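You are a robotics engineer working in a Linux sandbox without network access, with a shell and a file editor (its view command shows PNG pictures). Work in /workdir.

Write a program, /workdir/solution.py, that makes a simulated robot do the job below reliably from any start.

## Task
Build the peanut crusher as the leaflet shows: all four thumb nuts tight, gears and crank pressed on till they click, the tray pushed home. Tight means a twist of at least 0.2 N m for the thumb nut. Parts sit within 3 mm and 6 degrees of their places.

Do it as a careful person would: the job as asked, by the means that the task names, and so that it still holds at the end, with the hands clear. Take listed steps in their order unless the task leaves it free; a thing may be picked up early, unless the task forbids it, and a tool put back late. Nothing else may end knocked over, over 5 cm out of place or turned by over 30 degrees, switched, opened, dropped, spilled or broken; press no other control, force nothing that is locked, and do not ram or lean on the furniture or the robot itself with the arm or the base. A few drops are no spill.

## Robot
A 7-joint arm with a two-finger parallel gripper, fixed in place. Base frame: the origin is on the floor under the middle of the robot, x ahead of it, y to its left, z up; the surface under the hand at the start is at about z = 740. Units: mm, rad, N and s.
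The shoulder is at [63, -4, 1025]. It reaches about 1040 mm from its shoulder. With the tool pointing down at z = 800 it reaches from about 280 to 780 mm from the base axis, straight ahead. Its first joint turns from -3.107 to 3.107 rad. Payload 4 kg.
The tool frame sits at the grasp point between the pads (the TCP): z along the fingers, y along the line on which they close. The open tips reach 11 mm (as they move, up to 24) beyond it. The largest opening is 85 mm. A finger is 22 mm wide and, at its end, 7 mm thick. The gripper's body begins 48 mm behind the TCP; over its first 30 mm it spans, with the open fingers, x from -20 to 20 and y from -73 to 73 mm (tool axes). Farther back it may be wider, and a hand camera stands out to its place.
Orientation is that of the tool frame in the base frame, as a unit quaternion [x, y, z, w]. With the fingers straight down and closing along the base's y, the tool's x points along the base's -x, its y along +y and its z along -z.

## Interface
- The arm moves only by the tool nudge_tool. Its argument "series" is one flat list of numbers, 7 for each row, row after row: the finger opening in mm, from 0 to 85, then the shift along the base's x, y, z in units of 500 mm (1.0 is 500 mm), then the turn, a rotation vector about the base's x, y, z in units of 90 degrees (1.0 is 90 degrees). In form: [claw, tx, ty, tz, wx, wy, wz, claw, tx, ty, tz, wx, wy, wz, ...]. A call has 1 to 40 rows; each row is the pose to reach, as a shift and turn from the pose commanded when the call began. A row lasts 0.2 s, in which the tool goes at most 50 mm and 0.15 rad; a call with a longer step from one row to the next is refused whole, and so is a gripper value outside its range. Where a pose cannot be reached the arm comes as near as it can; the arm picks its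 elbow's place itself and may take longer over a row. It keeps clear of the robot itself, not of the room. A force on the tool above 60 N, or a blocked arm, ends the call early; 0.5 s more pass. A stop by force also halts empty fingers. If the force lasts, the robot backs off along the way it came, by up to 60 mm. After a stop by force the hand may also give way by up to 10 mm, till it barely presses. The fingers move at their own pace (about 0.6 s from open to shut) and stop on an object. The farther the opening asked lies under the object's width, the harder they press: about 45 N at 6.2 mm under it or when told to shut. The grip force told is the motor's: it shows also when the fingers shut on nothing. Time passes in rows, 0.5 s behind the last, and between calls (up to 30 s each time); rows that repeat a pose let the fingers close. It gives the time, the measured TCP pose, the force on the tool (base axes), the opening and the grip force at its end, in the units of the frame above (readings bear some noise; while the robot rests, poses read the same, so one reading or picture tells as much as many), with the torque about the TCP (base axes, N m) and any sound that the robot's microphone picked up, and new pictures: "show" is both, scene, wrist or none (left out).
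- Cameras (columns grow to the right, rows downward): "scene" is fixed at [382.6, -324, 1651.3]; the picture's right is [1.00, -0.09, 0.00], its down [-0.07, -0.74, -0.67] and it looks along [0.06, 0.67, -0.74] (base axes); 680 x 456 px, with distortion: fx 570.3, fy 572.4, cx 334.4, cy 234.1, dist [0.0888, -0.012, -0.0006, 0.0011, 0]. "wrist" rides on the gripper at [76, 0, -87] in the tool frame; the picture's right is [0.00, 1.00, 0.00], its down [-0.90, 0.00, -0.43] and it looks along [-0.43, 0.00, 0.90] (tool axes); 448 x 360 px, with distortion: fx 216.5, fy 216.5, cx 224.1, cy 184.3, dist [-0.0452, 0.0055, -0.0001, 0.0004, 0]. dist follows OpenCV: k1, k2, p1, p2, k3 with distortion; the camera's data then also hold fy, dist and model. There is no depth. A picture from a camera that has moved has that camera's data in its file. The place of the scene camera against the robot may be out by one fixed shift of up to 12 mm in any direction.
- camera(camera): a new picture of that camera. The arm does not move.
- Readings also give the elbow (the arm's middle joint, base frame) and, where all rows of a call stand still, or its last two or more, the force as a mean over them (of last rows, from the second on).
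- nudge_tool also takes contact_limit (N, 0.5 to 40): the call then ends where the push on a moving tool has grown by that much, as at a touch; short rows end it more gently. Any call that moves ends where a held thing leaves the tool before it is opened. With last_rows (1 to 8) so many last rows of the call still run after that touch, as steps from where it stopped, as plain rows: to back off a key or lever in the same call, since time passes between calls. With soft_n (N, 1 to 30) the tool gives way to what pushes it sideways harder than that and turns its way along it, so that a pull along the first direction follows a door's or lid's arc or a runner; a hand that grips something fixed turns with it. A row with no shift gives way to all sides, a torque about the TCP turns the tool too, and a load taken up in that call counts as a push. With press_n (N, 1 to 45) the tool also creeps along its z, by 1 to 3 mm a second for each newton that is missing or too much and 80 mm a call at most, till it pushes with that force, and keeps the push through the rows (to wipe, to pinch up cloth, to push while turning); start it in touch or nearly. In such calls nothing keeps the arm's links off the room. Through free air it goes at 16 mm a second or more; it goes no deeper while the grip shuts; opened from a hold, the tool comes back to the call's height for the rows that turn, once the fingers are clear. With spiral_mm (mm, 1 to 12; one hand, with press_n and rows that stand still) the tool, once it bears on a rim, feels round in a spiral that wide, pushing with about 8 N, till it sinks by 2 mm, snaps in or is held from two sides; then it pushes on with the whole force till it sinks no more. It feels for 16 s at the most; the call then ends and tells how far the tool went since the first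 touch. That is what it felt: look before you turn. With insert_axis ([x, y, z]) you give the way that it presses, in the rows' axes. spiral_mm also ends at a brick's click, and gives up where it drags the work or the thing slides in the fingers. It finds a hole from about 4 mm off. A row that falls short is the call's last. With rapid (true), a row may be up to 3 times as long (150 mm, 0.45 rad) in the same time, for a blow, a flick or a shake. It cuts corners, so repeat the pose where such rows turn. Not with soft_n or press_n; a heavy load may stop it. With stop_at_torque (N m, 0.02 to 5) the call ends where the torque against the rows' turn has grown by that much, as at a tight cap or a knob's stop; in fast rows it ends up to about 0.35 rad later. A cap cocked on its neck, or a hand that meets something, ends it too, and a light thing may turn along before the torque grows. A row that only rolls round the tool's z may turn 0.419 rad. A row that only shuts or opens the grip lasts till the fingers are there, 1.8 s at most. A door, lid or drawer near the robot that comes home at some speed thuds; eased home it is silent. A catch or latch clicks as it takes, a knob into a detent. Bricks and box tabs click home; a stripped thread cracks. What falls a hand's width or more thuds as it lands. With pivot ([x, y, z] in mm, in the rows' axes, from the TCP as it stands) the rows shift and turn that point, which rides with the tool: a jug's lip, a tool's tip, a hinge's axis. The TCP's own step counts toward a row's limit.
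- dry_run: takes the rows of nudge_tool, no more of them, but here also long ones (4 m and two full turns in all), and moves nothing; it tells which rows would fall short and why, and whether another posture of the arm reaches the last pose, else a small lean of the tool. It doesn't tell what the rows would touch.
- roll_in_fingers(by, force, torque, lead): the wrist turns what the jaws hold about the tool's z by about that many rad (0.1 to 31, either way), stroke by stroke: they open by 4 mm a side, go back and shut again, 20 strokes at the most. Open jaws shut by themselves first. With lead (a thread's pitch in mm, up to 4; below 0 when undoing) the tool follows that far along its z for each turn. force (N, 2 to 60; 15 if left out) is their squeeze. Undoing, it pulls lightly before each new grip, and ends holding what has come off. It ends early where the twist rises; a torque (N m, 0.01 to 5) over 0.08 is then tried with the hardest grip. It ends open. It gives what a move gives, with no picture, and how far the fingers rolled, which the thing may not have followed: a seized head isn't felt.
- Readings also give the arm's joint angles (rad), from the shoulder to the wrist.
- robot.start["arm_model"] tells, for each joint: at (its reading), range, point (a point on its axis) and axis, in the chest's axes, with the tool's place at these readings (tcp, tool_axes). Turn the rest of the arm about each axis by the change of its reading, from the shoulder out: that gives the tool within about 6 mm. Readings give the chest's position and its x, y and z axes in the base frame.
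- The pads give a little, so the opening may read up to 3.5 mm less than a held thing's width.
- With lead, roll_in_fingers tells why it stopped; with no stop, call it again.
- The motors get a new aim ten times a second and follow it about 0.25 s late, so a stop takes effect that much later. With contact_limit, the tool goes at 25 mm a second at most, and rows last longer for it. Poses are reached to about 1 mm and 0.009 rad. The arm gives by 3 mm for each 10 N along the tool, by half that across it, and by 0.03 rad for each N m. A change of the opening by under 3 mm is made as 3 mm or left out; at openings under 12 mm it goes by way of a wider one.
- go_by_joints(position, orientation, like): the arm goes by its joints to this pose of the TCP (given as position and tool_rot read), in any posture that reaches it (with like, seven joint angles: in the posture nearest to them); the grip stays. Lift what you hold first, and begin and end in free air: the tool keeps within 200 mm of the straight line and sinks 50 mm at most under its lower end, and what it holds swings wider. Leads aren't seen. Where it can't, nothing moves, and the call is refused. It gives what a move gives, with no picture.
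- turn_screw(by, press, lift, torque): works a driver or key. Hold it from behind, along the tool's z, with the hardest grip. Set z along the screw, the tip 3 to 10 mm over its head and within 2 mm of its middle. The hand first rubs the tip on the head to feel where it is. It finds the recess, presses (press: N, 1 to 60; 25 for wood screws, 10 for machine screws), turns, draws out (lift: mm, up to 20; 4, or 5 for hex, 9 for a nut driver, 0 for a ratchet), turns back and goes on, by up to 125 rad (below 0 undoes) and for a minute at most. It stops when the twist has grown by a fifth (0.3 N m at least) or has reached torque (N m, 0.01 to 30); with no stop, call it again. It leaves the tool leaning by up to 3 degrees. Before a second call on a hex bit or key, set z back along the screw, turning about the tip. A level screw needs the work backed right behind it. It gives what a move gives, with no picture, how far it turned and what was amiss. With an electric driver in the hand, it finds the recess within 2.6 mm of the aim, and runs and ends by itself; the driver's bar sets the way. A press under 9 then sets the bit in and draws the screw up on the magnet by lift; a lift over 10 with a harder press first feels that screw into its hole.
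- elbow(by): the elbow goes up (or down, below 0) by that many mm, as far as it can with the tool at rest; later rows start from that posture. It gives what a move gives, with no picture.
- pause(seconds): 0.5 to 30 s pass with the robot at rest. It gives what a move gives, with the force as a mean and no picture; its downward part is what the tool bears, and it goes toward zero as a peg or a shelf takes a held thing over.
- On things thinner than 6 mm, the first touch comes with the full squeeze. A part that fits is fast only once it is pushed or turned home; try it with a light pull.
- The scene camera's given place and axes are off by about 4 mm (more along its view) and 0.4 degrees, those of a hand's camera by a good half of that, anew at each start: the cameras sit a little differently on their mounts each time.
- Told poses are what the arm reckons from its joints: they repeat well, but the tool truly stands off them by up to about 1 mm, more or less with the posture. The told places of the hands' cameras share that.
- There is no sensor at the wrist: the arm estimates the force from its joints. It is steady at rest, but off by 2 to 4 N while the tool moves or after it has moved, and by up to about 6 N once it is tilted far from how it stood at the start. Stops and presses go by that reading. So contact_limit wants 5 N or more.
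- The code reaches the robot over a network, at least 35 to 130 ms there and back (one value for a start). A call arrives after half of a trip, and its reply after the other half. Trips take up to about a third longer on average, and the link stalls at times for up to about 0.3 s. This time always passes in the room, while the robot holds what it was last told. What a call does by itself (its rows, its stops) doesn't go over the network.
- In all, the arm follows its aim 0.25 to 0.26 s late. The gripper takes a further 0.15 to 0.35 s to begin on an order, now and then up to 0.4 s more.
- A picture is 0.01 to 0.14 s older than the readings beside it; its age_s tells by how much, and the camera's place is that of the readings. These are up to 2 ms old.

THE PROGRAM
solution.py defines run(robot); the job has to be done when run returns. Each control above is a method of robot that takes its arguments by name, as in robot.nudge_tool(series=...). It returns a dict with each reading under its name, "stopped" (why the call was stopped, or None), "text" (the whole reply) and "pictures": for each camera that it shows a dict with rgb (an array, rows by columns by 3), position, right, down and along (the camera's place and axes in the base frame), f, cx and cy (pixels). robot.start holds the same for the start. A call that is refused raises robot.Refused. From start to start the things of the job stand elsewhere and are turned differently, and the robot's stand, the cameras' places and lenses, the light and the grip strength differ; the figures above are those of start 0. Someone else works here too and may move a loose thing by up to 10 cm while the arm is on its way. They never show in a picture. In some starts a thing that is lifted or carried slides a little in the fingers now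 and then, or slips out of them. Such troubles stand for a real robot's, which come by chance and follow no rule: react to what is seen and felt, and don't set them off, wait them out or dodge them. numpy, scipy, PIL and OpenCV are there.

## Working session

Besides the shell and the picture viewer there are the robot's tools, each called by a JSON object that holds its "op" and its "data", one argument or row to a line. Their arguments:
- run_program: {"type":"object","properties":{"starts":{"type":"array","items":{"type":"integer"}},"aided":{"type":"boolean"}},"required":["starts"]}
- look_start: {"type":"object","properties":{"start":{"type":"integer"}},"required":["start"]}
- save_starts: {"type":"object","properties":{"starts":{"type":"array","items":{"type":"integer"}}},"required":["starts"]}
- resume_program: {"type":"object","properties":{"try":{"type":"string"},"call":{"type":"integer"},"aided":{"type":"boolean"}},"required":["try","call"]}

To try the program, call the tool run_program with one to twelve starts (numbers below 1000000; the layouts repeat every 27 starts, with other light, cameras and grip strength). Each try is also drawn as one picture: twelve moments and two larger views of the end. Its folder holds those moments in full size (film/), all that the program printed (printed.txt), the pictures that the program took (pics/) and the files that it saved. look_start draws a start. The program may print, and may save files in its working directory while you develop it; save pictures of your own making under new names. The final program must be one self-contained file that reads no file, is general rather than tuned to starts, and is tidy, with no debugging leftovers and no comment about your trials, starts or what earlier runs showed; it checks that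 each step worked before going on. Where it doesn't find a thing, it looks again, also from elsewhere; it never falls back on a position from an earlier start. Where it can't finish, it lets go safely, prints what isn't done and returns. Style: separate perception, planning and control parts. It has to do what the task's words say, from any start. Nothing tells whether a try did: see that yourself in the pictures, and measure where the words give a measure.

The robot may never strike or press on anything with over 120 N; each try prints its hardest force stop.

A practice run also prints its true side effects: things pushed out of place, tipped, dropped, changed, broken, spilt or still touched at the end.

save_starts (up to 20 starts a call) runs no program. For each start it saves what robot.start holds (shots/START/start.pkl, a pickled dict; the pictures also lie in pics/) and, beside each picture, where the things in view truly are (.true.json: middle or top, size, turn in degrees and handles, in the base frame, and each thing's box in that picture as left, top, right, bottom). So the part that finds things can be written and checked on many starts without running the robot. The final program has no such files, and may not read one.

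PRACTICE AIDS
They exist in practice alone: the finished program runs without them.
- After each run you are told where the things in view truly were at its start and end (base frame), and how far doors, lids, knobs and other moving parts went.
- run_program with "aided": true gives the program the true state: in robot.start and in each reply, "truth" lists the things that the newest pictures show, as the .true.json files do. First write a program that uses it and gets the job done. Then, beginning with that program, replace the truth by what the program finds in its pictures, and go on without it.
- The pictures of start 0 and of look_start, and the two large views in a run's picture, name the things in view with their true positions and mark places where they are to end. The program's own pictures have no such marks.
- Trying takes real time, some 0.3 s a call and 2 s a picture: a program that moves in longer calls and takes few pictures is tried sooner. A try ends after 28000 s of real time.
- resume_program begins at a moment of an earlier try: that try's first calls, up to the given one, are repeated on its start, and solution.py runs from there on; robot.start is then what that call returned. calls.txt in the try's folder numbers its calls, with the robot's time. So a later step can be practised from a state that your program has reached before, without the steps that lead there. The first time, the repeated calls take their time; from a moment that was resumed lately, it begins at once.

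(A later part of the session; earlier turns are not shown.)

```bash
cd /workdir && cat src/c_view.py src/d_find.py
```

```text
# ======================================================================================
# Perception
# ======================================================================================

LIKELY, SURE = 0.3, 0.42    # qualities of a match
EDGE_BINS = 12
STILL = np.zeros((1, 3))
FLAT = (30, 30, 0.3, 0.002, 0.002, 1)    # how freely a thing on the table shifts and turns
LOOSE = (30, 30, 30, 1, 1, 1)
HUES = {'red': (1, 10, 0.35), 'orange': (17, 10, 0.5), 'wood': (22, 10, 0.25), 'brass': (41, 13, 0.25),
        'yellow': (46, 14, 0.4), 'green': (140, 25, 0.25), 'blue': (222, 20, 0.25)}    # hue, leeway, saturation


def camera_pose(picture):
    axes = np.column_stack([picture[name] for name in ('right', 'down', 'along')])
    return rigid(Rotation.from_matrix(axes).as_matrix(), picture['position'])


class Lens:
    """What is learnt of the wrist camera: the error of its told place, and how it sees grey."""
    mount, grey = SAME, np.ones(3, np.float32)


class View:
    """A picture of the wrist camera, with the hand that shows in it."""

    def __init__(self, picture, tool, opening, lens):
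        self.rgb = np.asarray(picture['rgb'], np.float32)[..., :3]
        self.told, self.lens = camera_pose(picture), lens
        self.hand = Thing(hand_shape(round(opening)), tool)
        self.focus = np.array([picture['f'], picture.get('fy', picture['f'])], float)
        self.middle = np.array([picture['cx'], picture['cy']], float)
        self.bend = np.array(picture.get('dist', np.zeros(5)), float)
        self.size = np.array(self.rgb.shape[1::-1])

    @property
    def pose(self):
        return self.told @ self.lens.mount

    @property
    def eye(self):
        return self.pose[:3, 3]

    def project(self, points):
        """Pixels of points; those behind the camera or far aside fall outside the picture."""
        pose = self.pose
        local = (points - pose[:3, 3]) @ pose[:3, :3]
        depth = np.maximum(local[..., 2], 1e-3)
        x, y = np.clip(local[..., 0] / depth, -1.7, 1.7), np.clip(local[..., 1] / depth, -1.7, 1.7)
        k1, k2, p1, p2, k3 = self.bend
        r = x * x + y * y
        scale = 1 + r * (k1 + r * (k2 + r * k3))
        bent = (x * scale + 2 * p1 * x * y + p2 * (r + 2 * x * x),
                y * scale + 2 * p2 * x * y + p1 * (r + 2 * y * y))
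        return np.stack(bent, axis=-1) * self.focus + self.middle

    def project_shifted(self, points, offsets):
        """Pixels of the points for each of many small shifts."""
        pixels = self.project(points)
        return pixels + np.tensordot(offsets, [self.project(points + axis) - pixels for axis in (X, Y, Z)], 1)

    def inside(self, pixels, border=3):
        return ((pixels > border) & (pixels < self.size - 1 - border)).all(axis=-1)

    def shows(self, points, screens=()):
        """Which points are in the picture and not behind the hand or one of the screens."""
        shown = self.inside(self.project(points))
        for thing in [*screens, self.hand]:
            local = inv(thing.pose)
            shown[shown] = ~thing.shape.hides(apply(local, points[shown]), apply(local, self.eye))
        return shown

    def scale(self, point):
        """The size of a pixel at a point."""
        return norm(point - self.eye) / self.focus[0]

    def cells(self, pixels):
        """The rows and columns of pixels."""
        cells = np.clip(np.round(pixels).astype(int), 0, self.size - 1)
        return cells[..., 1], cells[..., 0]

    @cached_property
    def colours(self):
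        """For each colour's name, how well each pixel has it (0 to 1)."""
        def above(value, low, high):
            return np.clip((value - low) / (high - low), 0, 1)

        balanced = (cv2.GaussianBlur(self.rgb, (0, 0), 0.6) + 4) / self.lens.grey
        hue, saturation, value = cv2.split(cv2.cvtColor(balanced, cv2.COLOR_RGB2HSV))
        masks = {name: above(-abs((hue - middle + 180) % 360 - 180), -leeway - 2, -leeway + 2)
                 * above(saturation, least - 0.07, least + 0.07) for name, (middle, leeway, least) in HUES.items()}
        shrink = np.clip((self.eye[2] - TABLE) / self.focus[0] / 5, 0.12, 1)
        small = cv2.resize(np.clip(value * 0.7, 0, 255).astype(np.uint8), None, fx=shrink, fy=shrink,
                           interpolation=cv2.INTER_AREA)
        shade = value * 0.7 / np.maximum(cv2.resize(cv2.medianBlur(small, 21), tuple(self.size)), 1)
        plain = above(-saturation, -0.4, -0.25)
        return dict(masks, black=plain * above(-shade, -0.92, -0.75), white=plain * above(shade, 1.15, 1.4))

    @cached_property
    def slopes(self):
        """The gradient of the colour channel that changes most at each pixel."""
        smooth = cv2.GaussianBlur(self.rgb, (0, 0), 0.7)
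        dx, dy = (cv2.Sobel(smooth, cv2.CV_32F, *order) / 8 for order in ((1, 0), (0, 1)))
        best = (dx ** 2 + dy ** 2).argmax(axis=2)[..., None]
        return tuple(np.take_along_axis(d, best, axis=2)[..., 0] for d in (dx, dy))

    @cached_property
    def grain(self):
        return max(float(np.percentile(np.hypot(*self.slopes), 35)), 0.4)

    @cached_property
    def edge_nearness(self):
        """For each direction, how near each pixel is to an edge that runs that way (0 to 1)."""
        dx, dy = self.slopes
        gain = 10 / self.grain
        edges = cv2.Canny((dx * gain).astype(np.int16), (dy * gain).astype(np.int16), 22, 40,
                          L2gradient=True) > 0
        angle, maps = np.arctan2(dy, dx), []
        for k in range(EDGE_BINS):
            fitting = edges & (abs(wrap(2 * (angle - k * np.pi / EDGE_BINS))) < 44 * DEG)
            away = cv2.distanceTransform((~fitting).astype(np.uint8), cv2.DIST_L2, 3)
            maps.append(np.exp(-0.5 * (np.minimum(away, 9) / 1.2) ** 2))
        return np.array(maps)

    def edges_of(self, shape, pose, screens):
        """The shape's edges that show: points, pixels, normals in the picture, and weights."""
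        points, along = shape.outline(apply(inv(pose), self.eye))
        points, along = apply(pose, points), along @ pose[:3, :3].T
        shown = self.shows(points, screens)
        points, along = points[shown], along[shown]
        pixels = self.project(points)
        run = (self.project(points + along * 0.1) - pixels) * 10 * shape.step
        return points, pixels, unit(run[:, ::-1] * (-1, 1)), np.minimum(norm(run, axis=1), 3)

    def nearness(self, pixels, normals):
        bins = np.round(np.arctan2(normals[:, 1], normals[:, 0]) * EDGE_BINS / np.pi).astype(int)
        return self.edge_nearness[(bins % EDGE_BINS, *self.cells(pixels))]

    def edge_offsets(self, pixels, normals, reach):
        """How far along each normal the most likely edge lies, and how strong it is."""
        steps = np.arange(-reach - 1, reach + 1.01, 0.25)
        line = pixels[:, None] + steps[:, None] * normals[:, None]
        aside = (normals[:, ::-1] * (-1, 1))[:, None]
        profile = sum(cv2.remap(self.rgb, (line + k * aside).astype(np.float32), None, cv2.INTER_CUBIC)
                      for k in (-1, 0, 1)) / 3
        rise = norm(profile[:, 4:] - profile[:, :-4], axis=2)
        before, here, after, steps = rise[:, :-2], rise[:, 1:-1], rise[:, 2:], steps[3:-3]
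        peaks = np.where((here >= before) & (here > after), here, 0)
        best = np.arange(len(pixels)), (peaks * np.exp(-0.5 * (steps / (0.6 * reach)) ** 2)).argmax(axis=1)
        bend = np.minimum(before[best] - 2 * here[best] + after[best], -1e-6)
        return steps[best[1]] + np.clip((before[best] - after[best]) / bend, -2, 2) / 8, peaks[best]

    def pulls(self, shape, pose, screens, reach, axes):
        """Normal equations for the small motion, in the given axes, that lays the shape on its edges."""
        points, pixels, normals, weights = self.edges_of(shape, pose, screens)
        if len(points) < 5:
            return np.zeros((6, 6)), np.zeros(6)
        offsets, strength = self.edge_offsets(pixels, normals, reach)
        weights = weights / max(weights.sum(), 120) * 600
        weights *= np.clip(strength / (5 * self.grain) - 0.6, 0, 1) / (1 + (offsets / (0.3 * reach)) ** 2) ** 2
        rates = np.column_stack([((self.project(points + 0.1 * axis) - pixels) * normals).sum(axis=1) * 10
                                 for axis in axes[:3, :3].T])
        rows = np.hstack([rates, np.cross(apply(inv(axes), points), rates)])
        return rows.T @ (rows * weights[:, None]), rows.T @ (weights * offsets)


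def motion(step):
    return shift(step[:3]) @ turn(step[3:])


def fit(views, shape, pose, screens=(), spread=FLAT, axes=SAME, reaches=(3, 2.5, 2, 1.5, 1.5)):
    """The pose near the given one that fits the pictures' edges; spread is how far it may be off."""
    stiffness, total = np.diag(1 / np.square(spread)), np.zeros(6)
    for reach in reaches:
        here = rigid(axes[:3, :3], apply(pose, shape.centre))
        matrices, vectors = zip(*[view.pulls(shape, pose, screens, reach, here) for view in views])
        step = np.linalg.solve(sum(matrices) + stiffness, sum(vectors) - stiffness @ total)
        pose, total = here @ motion(step) @ inv(here) @ pose, total + step
    return pose


def edge_match(views, shape, pose, screens, offsets=STILL):
    """The share of the shape's outline that lies on edges, for each shift of the pose."""
    found, length = np.zeros(len(offsets)), 6 + 0.6 * shape.radius
    for view in views:
        points, _, normals, weights = view.edges_of(shape, pose, screens)
        every = 1 + len(points) * len(offsets) // 100000
        pixels = view.project_shifted(points[::every], offsets)
        found += view.nearness(pixels, normals[::every]) @ weights[::every] * every
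        length += weights[::every].sum() * every
    return found / length


def colour_match(views, shape, pose, screens, offsets=STILL):
    """The share of the shape's coloured surface that shows in its colour; each colour counts alike."""
    points, colours = shape.skin
    shares = []
    for colour in sorted(set(colours) - {''}):
        patch, found, count = points[colours == colour], np.ones(len(offsets)), 3
        patch = patch[::1 + len(patch) // min(600, 100000 // len(offsets))]
        for view in views:
            front = apply(pose, patch[~shape.hides(patch, apply(inv(pose), view.eye))])
            pixels = view.project_shifted(front[view.shows(front, screens)], offsets)
            found, count = found + view.colours[colour][view.cells(pixels)].sum(axis=1), count + pixels.shape[1]
        shares.append(found / count)
    return np.mean(shares, axis=0) if shares else np.ones(len(offsets))


def matches(views, shape, pose, screens, offsets):
    """How well the pictures bear out the shape (0 to 1), for each shift of the pose."""
    colour = colour_match(views, shape, pose, screens, offsets)
    return edge_match(views, shape, pose, screens, offsets) * np.minimum(colour / 0.7, 1)


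def match(views, shape, pose, screens):
    return matches(views, shape, pose, screens, STILL)[0]


def best_first(found):
    return sorted(found, key=lambda pair: -pair[0])


def best_views(views, point, screens, count):
    """The views that show a place best: unhidden, and from near."""
    around = point + grid(24, 12)
    ranked = best_first((view.shows(around, screens).mean() ** 2 / view.scale(point), view) for view in views)
    return [view for worth, view in ranked[:count] if worth > 0.3 * ranked[0][0] > 0]


def attitudes(shape, ups, step):
    """The different ways in which the shape can lie with one of these directions up."""
    for up in ups:
        period = next(angle for angle in (step, np.pi, 2 * np.pi)
                      if shape.distance(apply(turn(up * angle, shape.centre), shape.corners)).max() < 0.5)
        yield from (turn(Z * yaw) @ align(up, Z) for yaw in np.arange(0, period - 0.01, step))


def locate(views, shape, spot, leeway, screens, ups=(Z,), floor=TABLE):
    """How well the shape fits at best, lying within leeway of the spot, and its pose there."""
    spot = np.array([*spot[:2], floor + 10])
    views = best_views(views, spot, screens, 3)
    if not views:
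        return 0, SAME
    pixel = views[0].scale(spot)
    offsets, guesses = grid(leeway, max(1.5 * pixel, leeway / 22)), []
    for turned in attitudes(shape, ups, np.clip(4 * pixel / shape.radius, 4 * DEG, 15 * DEG)):
        pose = resting(shape, turned, spot, floor)
        scores = matches(views[:2], shape, pose, screens, offsets)
        guesses.append((scores.max(), shift(offsets[scores.argmax()]) @ pose))
    poses = [fit(views, shape, pose, screens) for _, pose in best_first(guesses)[:6]]
    return best_first((match(views, shape, pose, screens), pose) for pose in poses)[0]


class PlanView:
    """Pictures laid out on a level plane, to search the whole table."""
    CELL = 4.0

    def __init__(self, views, centre, half_size, height, screens=()):
        line = np.arange(-half_size, half_size, self.CELL)
        self.points = np.stack(np.broadcast_arrays(centre[0] + line, centre[1] + line[:, None], height), axis=-1)
        self.sights = []
        for view in views:
            shown = view.shows(self.points.reshape(-1, 3), screens).reshape(len(line), -1)
            self.sights.append((view, shown, view.project(self.points[shown])))

    def mean(self, measure):
        """The mean over the views of measure(view, points, pixels)."""
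        total, count = np.zeros((2, *self.points.shape[:2]), np.float32)
        for view, shown, pixels in self.sights:
            total[shown] += measure(view, self.points[shown], pixels)
            count += shown
        return total / (count + 0.3)

    def peaks(self, values, apart, count):
        size = 2 * int(apart / self.CELL) + 1
        tops = np.argwhere((values >= cv2.dilate(values, np.ones((size, size)))) & (values > 0.3 * values.max()))
        return [tuple(top) for top in tops[np.argsort(-values[tuple(tops.T)])[:count]]]

    def patches(self, colour, size, count):
        """The middles of the patches of a colour that are about this wide."""
        mask = self.mean(lambda view, _, pixels: view.colours[colour][view.cells(pixels)])
        inner, outer = (cv2.GaussianBlur(mask, (0, 0), share * size / self.CELL) for share in (0.3, 0.7))
        return [self.points[top] for top in self.peaks(inner - outer, size / 2, count)]

    def outlines(self, corners, count):
        """The poses at which a level line through these corners lies on edges."""
        def nearness(way):
            def measure(view, points, pixels):
                return view.nearness(pixels, (view.project(points + way) - pixels)[:, ::-1] * (-1, 1))
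            return self.mean(measure)

        edges = [nearness(spin[:3, 0]) for spin in spins(Z, 2 * EDGE_BINS)[:EDGE_BINS]]
        radius, turns, sums = int(norm(corners, axis=1).max() / self.CELL) + 2, spins(Z, 144)[:72], []
        for spin in turns:
            ends, total = apply(spin, corners), 0
            for a, b in zip(ends, ends[1:]):
                stroke = np.zeros((2 * radius + 1,) * 2, np.float32)
                cv2.line(stroke, *(np.round(end[:2] / self.CELL + radius).astype(int) for end in (a, b)), 1.0)
                edge = edges[round(heading(b - a) * EDGE_BINS / np.pi) % EDGE_BINS]
                total = total + cv2.filter2D(edge, -1, stroke / stroke.sum(), borderType=cv2.BORDER_CONSTANT)
            sums.append(total)
        best = np.argmax(sums, axis=0)
        return [shift(self.points[top] * (1, 1, 0)) @ turns[best[top]]
                for top in self.peaks(np.max(sums, axis=0), 12, count)]


def learn_grey(views, centre):
    """Takes the table round the centre as grey."""
    points = centre + grid(300, 10)
    colours = np.vstack([view.rgb[view.cells(view.project(points[view.shows(points)]))] for view in views]) + 4
    views[0].lens.grey = np.median(colours / colours.mean(axis=1, keepdims=True), axis=0).astype(np.float32)


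def learn_mount(views, frame):
    """Corrects the camera's place on the hand, and the frame's pose, so that all views agree."""
    lens, total = views[0].lens, np.zeros(12)
    stiffness = np.diag(1 / np.square((30, 30, 0.5, 0.002, 0.002, 1, 3, 3, 5, 0.01, 0.01, 0.01)))
    for reach in (8, 7, 6, 5, 4, 4, 3, 3, 3, 3, 2, 2, 2, 2, 1.5, 1.5, 1.5, 1.5):
        matrix, vector = stiffness.copy(), -stiffness @ total
        for view in views:
            seen = inv(view.pose) @ frame.pose
            link = np.hstack([np.kron(np.eye(2), seen[:3, :3]), -np.eye(6)])
            link[:3, 3:6] = np.cross(seen[:3, 3], seen[:3, :3].T).T
            a, b = view.pulls(frame.shape, frame.pose, (), reach, view.pose)
            matrix, vector = matrix + link.T @ a @ link, vector + link.T @ b
        step = np.linalg.solve(matrix, vector)
        frame.pose, lens.mount, total = frame.pose @ motion(step[:6]), lens.mount @ motion(step[6:]), total + step


def find_leaflet(views, bench):
    """The leaflet's stand, by its lower edge."""
    lines = PlanView(views, bench.centre, 650, TABLE + 2, bench.things).outlines([(-208, 0, 0), (208, 0, 0)], 25)
    found = []
    for line in lines:
        pose = max((line @ spin for spin in HALF_TURNS), key=lambda pose: pose[:3, 1] @ pose[:3, 3])
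        pose = fit(views, LEAFLET, shift(TABLE * Z) @ pose, bench.things, reaches=(8, 6, 4, 3, 2))
        found.append((match(views, LEAFLET, pose, bench.things), pose))
    return [Thing(LEAFLET, pose) for quality, pose in best_first(found)[:1] if quality > LIKELY]


def likely_spots(views, bench, kind, plan):
    """Places where the pictures hint at a part of this kind."""
    if kind is HOPPER:
        rim = [(s * 61, t * 47, 0) for s, t in ((1, 1), (1, -1), (-1, -1), (-1, 1), (1, 1))]
        plan = PlanView(views, bench.centre, 650, TABLE + 81, bench.things)
        return [pose[:3, 3] for pose in plan.outlines(rim, 4)]
    if kind is SILVER:
        return [apply(black.pose, (8, side * 71, 0)) for black in bench.of_kind(BLACK) for side in SIDES]
    points, colours = kind.shape.skin
    sizes = np.sort(np.ptp(points[colours == kind.colour], axis=0))
    return plan.patches(kind.colour, np.sqrt(sizes[1] * sizes[2]), len(kind.seats) + 6)


def find_parts(views, bench, kind, count, last_seen=None):
    """Up to count more parts of a kind. One that was last seen somewhere may lie any way up."""
    shape, lost = kind.shape, last_seen is not None
    spots = likely_spots(views, bench, kind, PlanView(views, bench.centre, 650, TABLE + 12, bench.things))
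    if lost and not kind.colour:
        spots += list(last_seen + grid(140, 70))
    found = []
    for spot in spots:
        on_rest = kind in (SILVER, BLACK) and (not lost or bench.floor(spot) > TABLE)
        found.append(locate(views, shape, spot, 8 + 0.5 * shape.radius, bench.things,
                            kind.ups if lost else kind.ups[:1], TABLE + 7.5 if on_rest else bench.floor(spot)))
    parts = []
    for quality, pose in best_first(found):
        part = Thing(shape, pose, kind)
        rivals = [other for other in bench.things + parts
                  if not lost or other.shape not in (FRAME.shape, ROLLER_REST)]
        inside = [other.shape.boxes(apply(inv(other.pose), part.skin), 0).mean() for other in rivals]
        if quality > (SURE if kind.colour else LIKELY) and max(inside, default=0) < 0.25:
            parts.append(part)
    return parts[:count]


def take_stock(views, bench):
    """Puts on the bench whatever the views show that it lacks; tells whether nothing is missing then."""
    if not any(thing.shape is LEAFLET for thing in bench.things):
        bench.things += find_leaflet(views, bench)
    for kind in (TRAY, BLACK, SILVER, HOPPER, BAR, BLUE, CRANK, WHITE, BLOCK, NUT):
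        missing = len(kind.seats) - len(bench.of_kind(kind))
        found = find_parts(views, bench, kind, missing) if missing else []
        bench.things += found
        if kind is SILVER and found:
            black = bench.of_kind(BLACK)[0].pose
            bench.things.append(Thing(ROLLER_REST, shift((found[0].pose - black)[:3, 3] / 2 - 25 * Z) @ black))
    return all(len(bench.of_kind(kind)) == len(kind.seats) for kind in STEPS)


def sight(view, thing, screens, leeway):
    """The pose of a thing that lies as before and within leeway of its place, or None."""
    shape, floor = thing.shape, apply(thing.pose, thing.shape.corners)[:, 2].min()
    kept = fit([view], shape, thing.pose, screens, reaches=(6, 5, 4, 3, 2, 2, 1.5, 1.5))
    quality, pose = best_first([(match([view], shape, kept, screens) + 0.03, kept),
                                locate([view], shape, thing.centre, leeway, screens, [thing.pose[2, :3]], floor)])[0]
    return pose if quality > LIKELY else None


def track_frame(view, bench, screens):
    """The frame's pose if it stands about where it stood, or None."""
    pose = fit([view], FRAME.shape, bench.frame.pose, screens, (8, 8, 0.5, 0.002, 0.002, 0.1),
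               reaches=(8, 6, 5, 4, 3, 3, 2, 2, 1.5, 1.5))
    return pose if match([view], FRAME.shape, pose, screens) > SURE else None


def track_grip(view, shape, grip):
    """The pose of a held part in the tool's axes; it can only slide and turn between the pads."""
    tool = view.hand.pose
    return inv(tool) @ fit([view], shape, tool @ grip, (), (3, 0.3, 2, 0.01, 0.1, 0.005), tool,
                           (6, 5, 4, 3, 2, 2, 1.5, 1.5))
```

```bash
cd /workdir && cat src/e_plan.py; cat dev/base.py; cat dev/lib.py
```

```text
# ======================================================================================
# Planning
# ======================================================================================

SHOULDER = np.array([60.0, 0.0, 1025.0])
UPPER_ARM, FOREARM, HAND = 421.0, 314.0, 309.5
JOINT_RANGE = np.array([3.05, 2.2, 3.05, 2.53, 3.05, 2.04, 2.85])
SWIVELS = np.arange(-4, 5) * 15 * DEG
HOVER = 70.0     # how far back from its work the tool stops to look
DOWN = -30 * Z   # the last stretch when something is set down


def hinge(axis, angles):
    return Rotation.from_rotvec(np.multiply.outer(angles, axis)).as_matrix()


def tool_pose(joints):
    upper = hinge(Z, joints[0]) @ hinge(Y, joints[1])
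    fore = upper @ hinge(Z, -joints[2]) @ hinge(Y, joints[3])
    tool = fore @ hinge(Z, -joints[4]) @ hinge(Y, joints[5]) @ hinge(Z, np.pi - joints[6])
    return rigid(tool, SHOULDER + UPPER_ARM * upper[:, 2] + FOREARM * fore[:, 2] + HAND * tool[:, 2])


def wrist_reach(tool):
    return tool[:3, 3] - HAND * tool[:3, 2] - SHOULDER


def postures(tool):
    """Joint angles that give the pose, for each swivel of the elbow and both ways of the wrist."""
    reach = wrist_reach(tool)
    length, ahead = norm(reach), unit(reach)
    along = (UPPER_ARM ** 2 - FOREARM ** 2 + length ** 2) / (2 * length)
    up = unit(Z - ahead * ahead[2])
    elbows = along * ahead + np.sqrt(max(UPPER_ARM ** 2 - along ** 2, 0)) * (
        np.outer(np.cos(SWIVELS), up) + np.outer(np.sin(SWIVELS), np.cross(ahead, up)))
    forward = np.sign(elbows[:, :2] @ reach[:2])
    q1, q2 = heading((elbows * forward[:, None]).T), forward * np.arccos(np.clip(elbows[:, 2] / UPPER_ARM, -1, 1))
    upper = hinge(Z, q1) @ hinge(Y, q2)
    fore = np.einsum('nji,nj->in', upper, unit(reach - elbows))
    q3, q4 = -heading(fore), np.arccos(np.clip(fore[2], -1, 1))
    wrist = (upper @ hinge(Z, -q3) @ hinge(Y, q4)).transpose(0, 2, 1) @ tool[:3, :3] * (-1, -1, 1)
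    q5, q6, q7 = -heading(wrist[:, :, 2].T), np.arccos(np.clip(wrist[:, 2, 2], -1, 1)), heading(wrist[:, 2].T) + np.pi
    joints = np.column_stack([q1, q2, q3, q4, q5, q6, q7])
    return wrap(np.vstack([joints, joints * (1, 1, 1, 1, 1, -1, 1) + (0, 0, 0, 0, np.pi, 0, np.pi)]))


def nearest_posture(tool, like):
    joints = postures(tool)
    beyond = np.maximum(abs(joints) - JOINT_RANGE - (0, 0, 0, 0, 0, 0, 0.2), 0).sum(axis=1)
    return joints[(norm(joints - like, axis=1) + 30 * beyond).argmin()]


def easiest_posture(tools, like, slack):
    """The postures, all of one sort, in which the arm best reaches these poses, and their cost."""
    reaches = [norm(wrist_reach(tool)) for tool in tools]
    if min(reaches) < 290 or max(reaches) > 735 - 60 * slack:
        return None, np.inf
    joints = np.array([postures(tool) for tool in tools])
    room = (JOINT_RANGE - abs(joints)).min(axis=(0, 2))
    cost = np.tile(SWIVELS, 2) ** 2 + 2 * np.maximum(0.5 - room, 0) + 0.1 * norm(joints[0] - like, axis=1)
    cost += 0.5 * (joints[0, :, 5] < 0) + max(max(reaches) - 700, 0) / 100
    cost[(room < slack) | (np.ptp(joints, axis=0).max(axis=1) > 1.2)] = np.inf
    return joints[:, cost.argmin()], cost.min()


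def within_reach(tool):
    reach = wrist_reach(tool)
    return shift(unit(reach) * min(730 - norm(reach), 0)) @ tool


def touched(tool, opening, things, margin):
    """The things that the hand, or the wrist behind it, would come too near to."""
    hits, local = set(), inv(tool)
    for shape, extra in ((hand_shape(round(opening)), 0), (WRIST, 5)):
        middle = apply(tool, shape.centre)
        for thing in things:
            room = extra + (12 if thing.shape is LEAFLET else margin)
            if norm(thing.centre - middle) < shape.radius + thing.shape.radius + room:
                points = apply(local @ thing.pose, thing.shape.skin[0])
                points = points[shape.boxes(points, room)]
                if len(points) and shape.distance(points).min() < room:
                    hits.add(thing)
    return hits


@dataclass
class Stance:
    """A pose of the tool at its work. It comes or goes with a load from start, and empty from hover."""
    tool: np.ndarray
    hold: Hold
    start: np.ndarray
    hover: np.ndarray
    start_joints: np.ndarray
    hover_joints: np.ndarray
    cost: float
    opening: float = 0
    blockers: set = None


@dataclass
class Move:
    thing: Thing
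    pick: Stance
    place: Stance

    @property
    def blockers(self):
        return self.pick.blockers | self.place.blockers

    @property
    def cost(self):
        return self.pick.cost + self.place.cost


class Planner:
    """Finds poses for the hand among the things on the bench."""

    def __init__(self, things, fence, joints, slack=0.08):
        self.things, self.fence, self.joints, self.slack = things, fence, joints, slack

    def stance(self, options, way_in, shape=None, margin=2.5):
        """The best of the options (a part's pose, a hold, a cost); it may have loose things in its way."""
        stances = []
        for pose, hold, cost in options:
            tool = pose @ hold.tool
            start, hover = shift(-way_in) @ tool, tool @ shift(-HOVER * Z)
            if tool[2, 2] < 0.1 and self.in_room(tool, hold.width) and self.in_room(hover, hold.width):
                joints, effort = easiest_posture([tool, start, hover], self.joints, self.slack)
                if effort < np.inf:
                    stances.append(Stance(tool, hold, start, hover, joints[1], joints[2], cost + effort))
        best = None
        for stance in sorted(stances, key=lambda stance: stance.cost):
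            if best and best.cost <= stance.cost:
                break
            if self.clears(stance, shape, margin) and not (best and best.cost <= stance.cost):
                best = stance
        return best

    def in_room(self, tool, opening):
        hand, wrist = apply(tool, hand_shape(round(opening)).corners), apply(tool, WRIST.corners)
        return (hand[:, 2].min() > TABLE + 1 and wrist[:, 2].min() > TABLE + 12
                and (self.fence is None or within(self.fence, np.vstack([hand, wrist])).all()))

    def clears(self, stance, shape, margin):
        """Chooses the stance's opening and notes its blockers; false if something fixed is in the way."""
        width = stance.hold.width
        part = [Thing(shape, stance.tool @ inv(stance.hold.tool))] if shape else []
        shut = set().union(*(touched(blend(stance.tool, stance.start, share), width, self.things, margin)
                             for share in (0, 0.5, 1)))
        choices = []
        for extra in (18, 12, 7) if shape else (0,):
            hits = set(shut)
            for back in (0, 15, 40, HOVER):
                if all(thing.loose for thing in hits):
                    tool = stance.tool @ shift(-back * Z)
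                    hits |= touched(tool, width + extra, self.things, margin) | touched(tool, width + extra, part, 0.3)
            if all(thing.loose for thing in hits):
                choices.append((-10 * len(hits) - 0.3 * len(choices) - 0.03 * (18 - extra), (width + extra, hits)))
            if not hits:
                break
        if choices:
            worth, (stance.opening, stance.blockers) = best_first(choices)[0]
            stance.cost -= worth
        return bool(choices)

    def without(self, thing):
        return Planner([other for other in self.things if other is not thing], self.fence, self.joints, self.slack)

    def pick(self, thing, holds, twins):
        options = [(thing.pose @ twin, hold, 0) for twin, hold in product(twins, holds)]
        return self.without(thing).stance(steep_first(options), DOWN, thing.shape)

    def place(self, kind, frame, seat, holds):
        options = [(frame @ seat @ roll @ twin, hold, 0)
                   for roll, twin, hold in product(kind.rolls or [SAME], kind.twins, holds)]
        return self.stance(steep_first(options), frame[:3, :3] @ kind.way_in, kind.shape, 0.7)

    def fitting(self, thing, frame, seat):
        """The best move that takes a part from where it lies to its seat, if there is one."""
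        moves = []
        for rank, hold in enumerate(thing.kind.holds):
            pick = self.pick(thing, [hold], thing.kind.twins)
            place = pick and self.without(thing).place(thing.kind, frame, seat, [hold])
            if place:
                moves.append((-pick.cost - place.cost - 0.2 * (rank // 2), Move(thing, pick, place)))
        return best_first(moves)[0][1] if moves else None

    def push(self, thing, frame):
        """The stance in which the fingertips, on both sides of the shaft, touch a part's outer face."""
        gap = 9 if thing.kind is CRANK else 15
        face = (thing.seat[0, 3] + (16 if thing.kind is CRANK else 6), *thing.seat[1:3, 3])
        hold = Hold(facing(-X, Y, (tip_reach(gap) + 3) * X), gap)
        return self.stance([(frame @ shift(face) @ spin, hold, 0) for spin in spins(X, 24)],
                           -14 * frame[:3, 0], margin=0.7)

    def viewpoint(self, point, distance, mount, side):
        """A stance in which the camera looks at the point, as nearly as it can from the given heading."""
        outward = unit((point - SHOULDER) * (1, 1, 0))
        hold = Hold(inv(mount @ shift(distance * Z)), 85)
        options = []
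        for lean, spin in product((0, 15, 30, 45), spins(Z, 12)):
            camera = turn(np.cross(outward, Z) * lean * DEG) @ spin @ turn(X * np.pi) @ rigid(mount[:3, :3])
            options.append((shift(point) @ camera, hold, lean / 20 + 2 * abs(wrap(heading(spin[:, 0]) - side))))
        return self.stance(options, DOWN, margin=20)


def steep_first(options):
    """Adds a cost for the tool's lean."""
    return [(pose, hold, cost + 2 * np.arccos(np.clip(-(pose @ hold.tool)[2, 2], -1, 1))) for pose, hold, cost in options]


class Ground:
    """The heights of things over a grid of cells."""
    CELL = 5.0

    def __init__(self, centre, points):
        self.corner, self.heights = centre[:2] - 900, np.full((360, 360), TABLE)
        np.maximum.at(self.heights, self.cells(points), points[:, 2])

    def cells(self, points):
        cells = np.clip(((points[..., :2] - self.corner) / self.CELL).astype(int), 0, 359)
        return cells[..., 0], cells[..., 1]


def route(bench, start, joints, goal, goal_joints, opening, load, margin):
    """Poses and postures from start to goal, raised just enough to clear all things by the margin."""
    first = nearest_posture(start, joints)
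    steps = np.linspace(first, goal_joints, int(abs(goal_joints - first).max() / 0.025) + 2)
    poses = [start] + [tool_pose(step) for step in steps[1:-1]] + [goal]
    ground = Ground(bench.centre, np.vstack([bench.centre] + [thing.skin for thing in bench.things]))
    heights = maximum_filter(ground.heights, 2 * int(np.ceil(min(margin, 25) / ground.CELL)) + 1)
    body = np.vstack([hand_shape(round(opening)).skin[0], WRIST.skin[0]] + [thing.skin for thing in load])
    needs = []
    for pose in poses:
        points = apply(pose, body)
        needs.append(max((heights[ground.cells(points)] - points[:, 2]).max() + margin, 0))
    needs = maximum_filter(needs, 3)
    lifts = np.minimum(np.maximum.accumulate(needs), np.maximum.accumulate(needs[::-1])[::-1])
    return [within_reach(shift(lift * Z) @ pose) for lift, pose in zip(lifts, poses)], steps, lifts


def hops(steps, lifts):
    """The few stops of a route between which the joints can turn evenly."""
    stops = [0]
    while stops[-1] < len(steps) - 1:
        at = stops[-1]
        stops.append(max(to for to in range(at + 1, len(steps))
                         if (np.linspace(lifts[at], lifts[to], to - at + 1) > lifts[at:to + 1] - 8).all()
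                         and abs(steps[to] - steps[at])[:6].max() < 1.1))
    return stops


def loose_holds(thing):
    """Holds for moving a thing about, with their costs; a hand that tilts sideways reaches farther."""
    down = -thing.pose[2, :3]
    lowest = (thing.shape.corners @ down).max()
    for rank, pinch in enumerate(thing.kind.pinches):
        if abs(pinch.axis @ down) < 0.3:
            approach = unit(down - pinch.axis * (pinch.axis @ down))
            depth = min(10, lowest - np.dot(pinch.centre, down) - 2)
            for tilt in (0, 12, -12, 22, -22) if pinch.width < 25 else (0,):
                tilted = turn(np.cross(pinch.axis, approach) * tilt * DEG, np.array(pinch.centre, float))
                raised = abs(np.sin(tilt * DEG)) * (pinch.width / 2 + 7)
                for hold in pinch.holds(approach, min(depth, lowest - np.dot(pinch.centre, down) - 2 - raised),
                                        range(-50, 51, 10)):
                    yield Hold(tilted @ hold.tool, hold.width), abs(tilt) / 6 + norm((pinch.centre - thing.shape.centre)
                                                                                    @ np.cross(pinch.axis, down)) / 40


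def free_places(bench, thing, turned, keep_out):
    """Poses in which the thing, turned so and about z, lies clear of all others, the best first."""
    taken = np.vstack([other.skin for other in bench.others(thing)] + [keep_out])
    ground = Ground(bench.centre, taken + 5 * Z)
    room = distance_transform_edt(ground.heights == TABLE) * ground.CELL
    spots = bench.centre + grid(600, 20)
    radii = norm((spots - SHOULDER)[:, :2], axis=1)
    spots, places = spots[(radii > 340) & (radii < 640)], []
    for spin in spins(Z, 12):
        pose = resting(thing.shape, spin @ turned, (0, 0))
        skin = apply(pose, thing.shape.skin[0])
        feet = spots[:, None] + skin[::1 + len(skin) // 80] * (1, 1, 0)
        gaps = np.where(within(bench.top, feet).all(axis=1), room[ground.cells(feet)].min(axis=1), 0)
        costs = norm((spots - thing.centre)[:, :2], axis=1) / 150 + np.maximum(45 - gaps, 0) / 12
        costs += norm(turn_between(turned, pose)) / 3
        places += [(-costs[k], shift(spots[k] * (1, 1, 0)) @ pose) for k in np.flatnonzero(gaps > 14)]
    return best_first(places)


def plan_shift(bench, planner, thing, keep_out):
    """A move to a free place within easy reach; a thing that lies the wrong way up is turned over."""
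    kind, planner = thing.kind, planner.without(thing)
    up, right = thing.pose[2, :3], kind.ups[0]
    holds = list(loose_holds(thing))
    upright = any(np.dot(twin[:3, :3] @ good, up) > 0.9 for twin in kind.twins for good in kind.ups[:kind.good_ups])
    for _ in range(40):
        pick = planner.stance(steep_first([(thing.pose, hold, cost) for hold, cost in holds]), DOWN, thing.shape)
        if not pick:
            return None
        holds = [pair for pair in holds if pair[0] is not pick.hold]
        turned = rigid(thing.pose[:3, :3])
        if not upright:
            axis = unit(pick.tool[:3, 1] * (1, 1, 0))
            tips = [turn(axis * angle) @ turned for angle in np.arange(-110, 111, 10) * DEG]
            tips = [tip for tip in tips if (tip @ pick.hold.tool)[2, 2] < -0.6 and
                    max(abs(tip[2, :3] @ other) for other in np.eye(3)) > 0.995]
            if not tips:
                continue
            tip = max(tips, key=lambda tip: tip[2, :3] @ right)
            if tip[2, :3] @ right < up @ right + 0.3:
                continue
            turned = align(tip[:3, :3] @ np.round(tip[2, :3]), Z) @ tip
        places = free_places(bench, thing, turned, keep_out)
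        for chosen in (places[:30], places[30:2000:40]):
            options = [(pose, pick.hold, -worth) for worth, pose in chosen]
            while options:
                place = planner.stance(options, DOWN, thing.shape)
                if not place or place.blockers:
                    break
                pose = place.tool @ inv(pick.hold.tool)
                again = not upright or planner.pick(Thing(thing.shape, pose, kind), kind.holds, kind.twins)
                if again is True or again and not again.blockers:
                    return Move(thing, pick, place)
                options = [option for option in options if not near(option[0], pose, 30, 0.6)]
    return None


def workable(planner, frame):
    """Whether every step can be done with the frame in this pose."""
    crusher = [Thing(FRAME.shape, frame, FRAME)] + [Thing(kind.shape, frame @ seat, kind, seat)
                                                   for kind in STEPS for seat in kind.seats]
    for kind in (BLUE, WHITE, SILVER, TRAY, CRANK, NUT, HOPPER, BLOCK, BLACK, BAR):
        for k, thing in enumerate(crusher):
            if thing.kind is kind:
                before = Planner(planner.things + crusher[:k], planner.fence, planner.joints, planner.slack)
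                if not before.place(kind, frame, thing.seat, kind.holds):
                    return False
                if kind in PRESSED and not before.push(thing, frame):
                    return False
    return True


def frame_path(start, goal):
    return [blend(start, goal, share) for share in np.linspace(0, 1, 9)]


def swept(path):
    """Points on the ground that the frame covers on its way, and on the lane in front of its gears."""
    base = np.array([(x, y, 0) for x in np.linspace(-85, 85, 18) for y in np.linspace(-75, 75, 16)])
    return np.vstack([apply(pose, base) for pose in path])


def plan_arrangement(bench, joints):
    """The drag that brings the frame to where all steps can be done; its place is None if it stands so."""
    frame, others = bench.frame, bench.others(bench.frame)
    fixed = [thing for thing in others if not thing.loose]
    planner = Planner(fixed, bench.fence, joints, slack=0.16)
    feet = [thing.skin[::1 + len(thing.skin) // 250] for thing in others]
    feet = [points[points[:, 2] < TABLE + 135] for points in feet]
    firsts, feet = np.cumsum([0] + [len(points) for points in feet[:-1]]), np.vstack(feet)

    def gaps(pose):
        local = abs(apply(inv(pose), feet)[:, :2]) - (85, 75)
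        return np.minimum.reduceat(local.max(axis=1), firsts)

    @lru_cache(None)
    def reachable(radius, yaw):
        return workable(Planner([], None, joints, planner.slack),
                        shift((SHOULDER[0] + radius, 0, TABLE)) @ turn(Z * yaw * DEG))

    stays = np.array([not thing.loose or thing.kind in (SILVER, BLACK) for thing in others])
    needed = np.minimum(gaps(frame.pose) - 1, 9)
    options = []
    for radius, swing, yaw in product(range(380, 661, 20), range(-30, 31, 3), range(0, 360, 10)):
        about = turn(Z * (heading(frame.centre - SHOULDER) + swing * DEG), SHOULDER)
        pose = about @ shift((SHOULDER[0] + radius, 0, frame.pose[2, 3])) @ turn(Z * yaw * DEG)
        way, angle = norm(pose[:3, 3] - frame.pose[:3, 3]), np.arccos(np.clip(pose[:3, 0] @ frame.pose[:3, 0], -1, 1))
        if way < 220 and angle < 2.3 and within(bench.top, apply(pose, 0.85 * FRAME.shape.corners[:4])).all():
            hit = np.min([gaps(step) for step in frame_path(frame.pose, pose)[1:]], axis=0) < needed
            if not (hit & stays).any():
                cramped = np.maximum(30 - gaps(pose), 0)[~hit].sum()
                options.append((-way - 100 * angle - 200 * hit.sum() - 3 * cramped, (radius, yaw, pose, hit)))
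    if workable(planner, frame.pose):
        return Move(frame, None, None)
    grips = [hold for pinch in FRAME.pinches for hold in pinch.holds(-Z, 14)]
    for _, (radius, yaw, pose, hit) in best_first(options):
        if reachable(radius, yaw) and workable(planner, pose):
            drags = []
            for hold in grips:
                pick, place = (planner.stance([(end, hold, 0)], DOWN, frame.shape) for end in (frame.pose, pose))
                if pick and place and abs(place.hover_joints - pick.hover_joints).max() < 2.8:
                    pick.blockers = {thing for thing, is_hit in zip(others, hit) if is_hit}
                    drags.append((-pick.cost - place.cost, Move(frame, pick, place)))
            if drags:
                return best_first(drags)[0][1]
    return None


def survey_pose(azimuth, mount):
    """The tool's pose in which the camera overlooks the table in one direction from the robot."""
    camera = facing((0.21, 0, -1), -Y, (450, 0, 1150))
    return shift(SHOULDER * (1, 1, 0)) @ turn(Z * azimuth) @ camera @ inv(mount)


import numpy as np, pickle, os, sys, time
from scipy.spatial.transform import Rotation as Rot
CAM_P=np.array([76,0,-87.]); 
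CAM_R=np.array([[0,1,0],[-0.9027,0,-0.4304],[-0.4304,0,0.9027]])
def unit(v): v=np.asarray(v,float); return v/np.linalg.norm(v)
def wrap(a): return (a+np.pi)%(2*np.pi)-np.pi
def Rz(a): return Rot.from_rotvec([0,0,a]).as_matrix()
def Ry(a): return Rot.from_rotvec([0,a,0]).as_matrix()
def Rx(a): return Rot.from_rotvec([a,0,0]).as_matrix()
def down(h,tilt=0):
    """tool x (camera side) along heading h; tilt>0 lowers the camera"""
    return Rz(h)@np.diag([1,-1,-1.])@Ry(-tilt)
class Arm:
    def __init__(s,robot):
        s.r=robot; s.take(robot.start); s.sync(); s.w=85; s.n=0
    def take(s,x):
        s.last=x; s.p=np.array(x['position'],float); s.R=Rot.from_quat(x['tool_rot']).as_matrix(); s.q=np.array(x['joint angles']); return x
    def sync(s): s.cp=s.p.copy(); s.cR=s.R.copy()
    def rows(s,poses,**k):
        rows=[[w,*((p-s.cp)/500),*(Rot.from_matrix(R@s.cR.T).as_rotvec()/(np.pi/2))] for p,R,w in poses]
        x=s.take(s.r.nudge_tool(series=[float(v) for r in rows for v in r],**k))
        p,R,w=poses[-1]; s.cp,s.cR=p,R
        e=np.linalg.norm(s.p-p); er=Rot.from_matrix(s.R@R.T).as_rotvec()
        print('go',np.round(p,1),'err',np.round(s.p-p,1),'rot',np.round(er,3),x['stopped'],x.get('heard',''),'F',x['force'],'w',x['gripper_width'],x['grasp_force'],'t',x['time'],'q',s.q)
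        if x['stopped'] or 'out of reach' in x['text']: print('   TEXT',x['text'].replace('\n',' | ')); s.sync()
        return x
    def go(s,p,R=None,w=None,step=45,astep=0.14,hold=0,**k):
        R=s.cR if R is None else R; p=np.asarray(p,float)
        if w is not None: s.w=w
        d=p-s.cp; rv=Rot.from_matrix(R@s.cR.T).as_rotvec()
        n=int(max(1,np.ceil(np.linalg.norm(d)/step),np.ceil(np.linalg.norm(rv)/astep)))
        return s.rows([(s.cp+d*min(i+1,n)/n,Rot.from_rotvec(rv*min(i+1,n)/n).as_matrix()@s.cR,s.w) for i in range(n+hold)],**k)
    def heading(s): y=s.cR[:,1]; return np.arctan2(y[0],-y[1])
    def turn_to(s,p,h,tilt=0):
        h0=s.heading(); az0=np.arctan2(s.cp[1],s.cp[0]-60); az1=np.arctan2(p[1],p[0]-60)
        h0=az0+s.q[6]+wrap(h0-az0-s.q[6]); h1=az1+wrap(h-az1)
        n=int(np.ceil(abs(h1-h0)/2.6+1e-9)); p0=s.cp.copy()
        for i in range(1,n+1): x=s.go(p0+(np.asarray(p)-p0)*i/n,down(h0+(h1-h0)*i/n,tilt*(i==n)))
        return x
    def snap(s,name,cam='wrist'):
        x=s.r.camera(camera=cam); pickle.dump((x['pictures'][cam],s.last['position'],s.last['tool_rot'],x.get('truth')),open(f'{name}.pkl','wb')); return x
import os,glob,pickle,sys,time
os.environ['OMP_NUM_THREADS']=os.environ['OPENBLAS_NUM_THREADS']='1'
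for _f in sorted(glob.glob('/workdir/src/[a-z]_*.py')): exec(compile(open(_f).read(),_f,'exec'))
np.set_printoptions(suppress=True,linewidth=200,precision=2)
from PIL import Image
def tool_of(d): return rigid(Rotation.from_quat(d[2]).as_matrix(),d[1])
def loadview(f,w=85,lens=None):
    d=pickle.load(open(f,'rb')); v=View(d[0],tool_of(d),w,lens or Lens()); v.truth=d[3]; return v
def overlay(v,things,screens=(),zoom=2,crop=None,gamma=.75,size=None):
    im=(255*(v.rgb/255)**gamma).astype(np.uint8); P=[v.edges_of(t.shape,t.pose,[s for s in screens if s is not t])[1] for t in things]; o=np.zeros(2)
    if size:
        A=np.vstack(P) if sum(map(len,P)) else np.array([[0,0],v.size]); lo,hi=A.min(0)-6,A.max(0)+6; zoom=size/max(hi-lo); o=(lo+hi)/2-size/2/zoom; sz=(size,size)
    else: sz=tuple(int(x*zoom) for x in v.size)
    im=cv2.warpAffine(im,np.array([[zoom,0,-zoom*o[0]],[0,zoom,-zoom*o[1]]]),sz,flags=cv2.INTER_CUBIC)
    for p in P:
        for q in p: cv2.circle(im,tuple(int(x) for x in (q-o)*zoom*16),12,(255,0,255),-1,cv2.LINE_AA,4)
    return im
def sheet(ims,cols,out='/tmp/v.png'):
    h=max(i.shape[0] for i in ims); w=max(i.shape[1] for i in ims); M=np.zeros((h*((len(ims)+cols-1)//cols),w*cols,3),np.uint8)
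    for k,i in enumerate(ims): M[h*(k//cols):h*(k//cols)+i.shape[0],w*(k%cols):w*(k%cols)+i.shape[1]]=i
    Image.fromarray(M).save(out)
def label(im,t): cv2.putText(im,str(t),(3,12),0,.45,(255,255,0),1,cv2.LINE_AA); return im
KINDS={k.name:k for k in STEPS}; KINDS['crusher frame']=FRAME
def ypr(T): return np.r_[T[:3,3],np.degrees(Rotation.from_matrix(T[:3,:3]).as_euler('ZYX'))]
```

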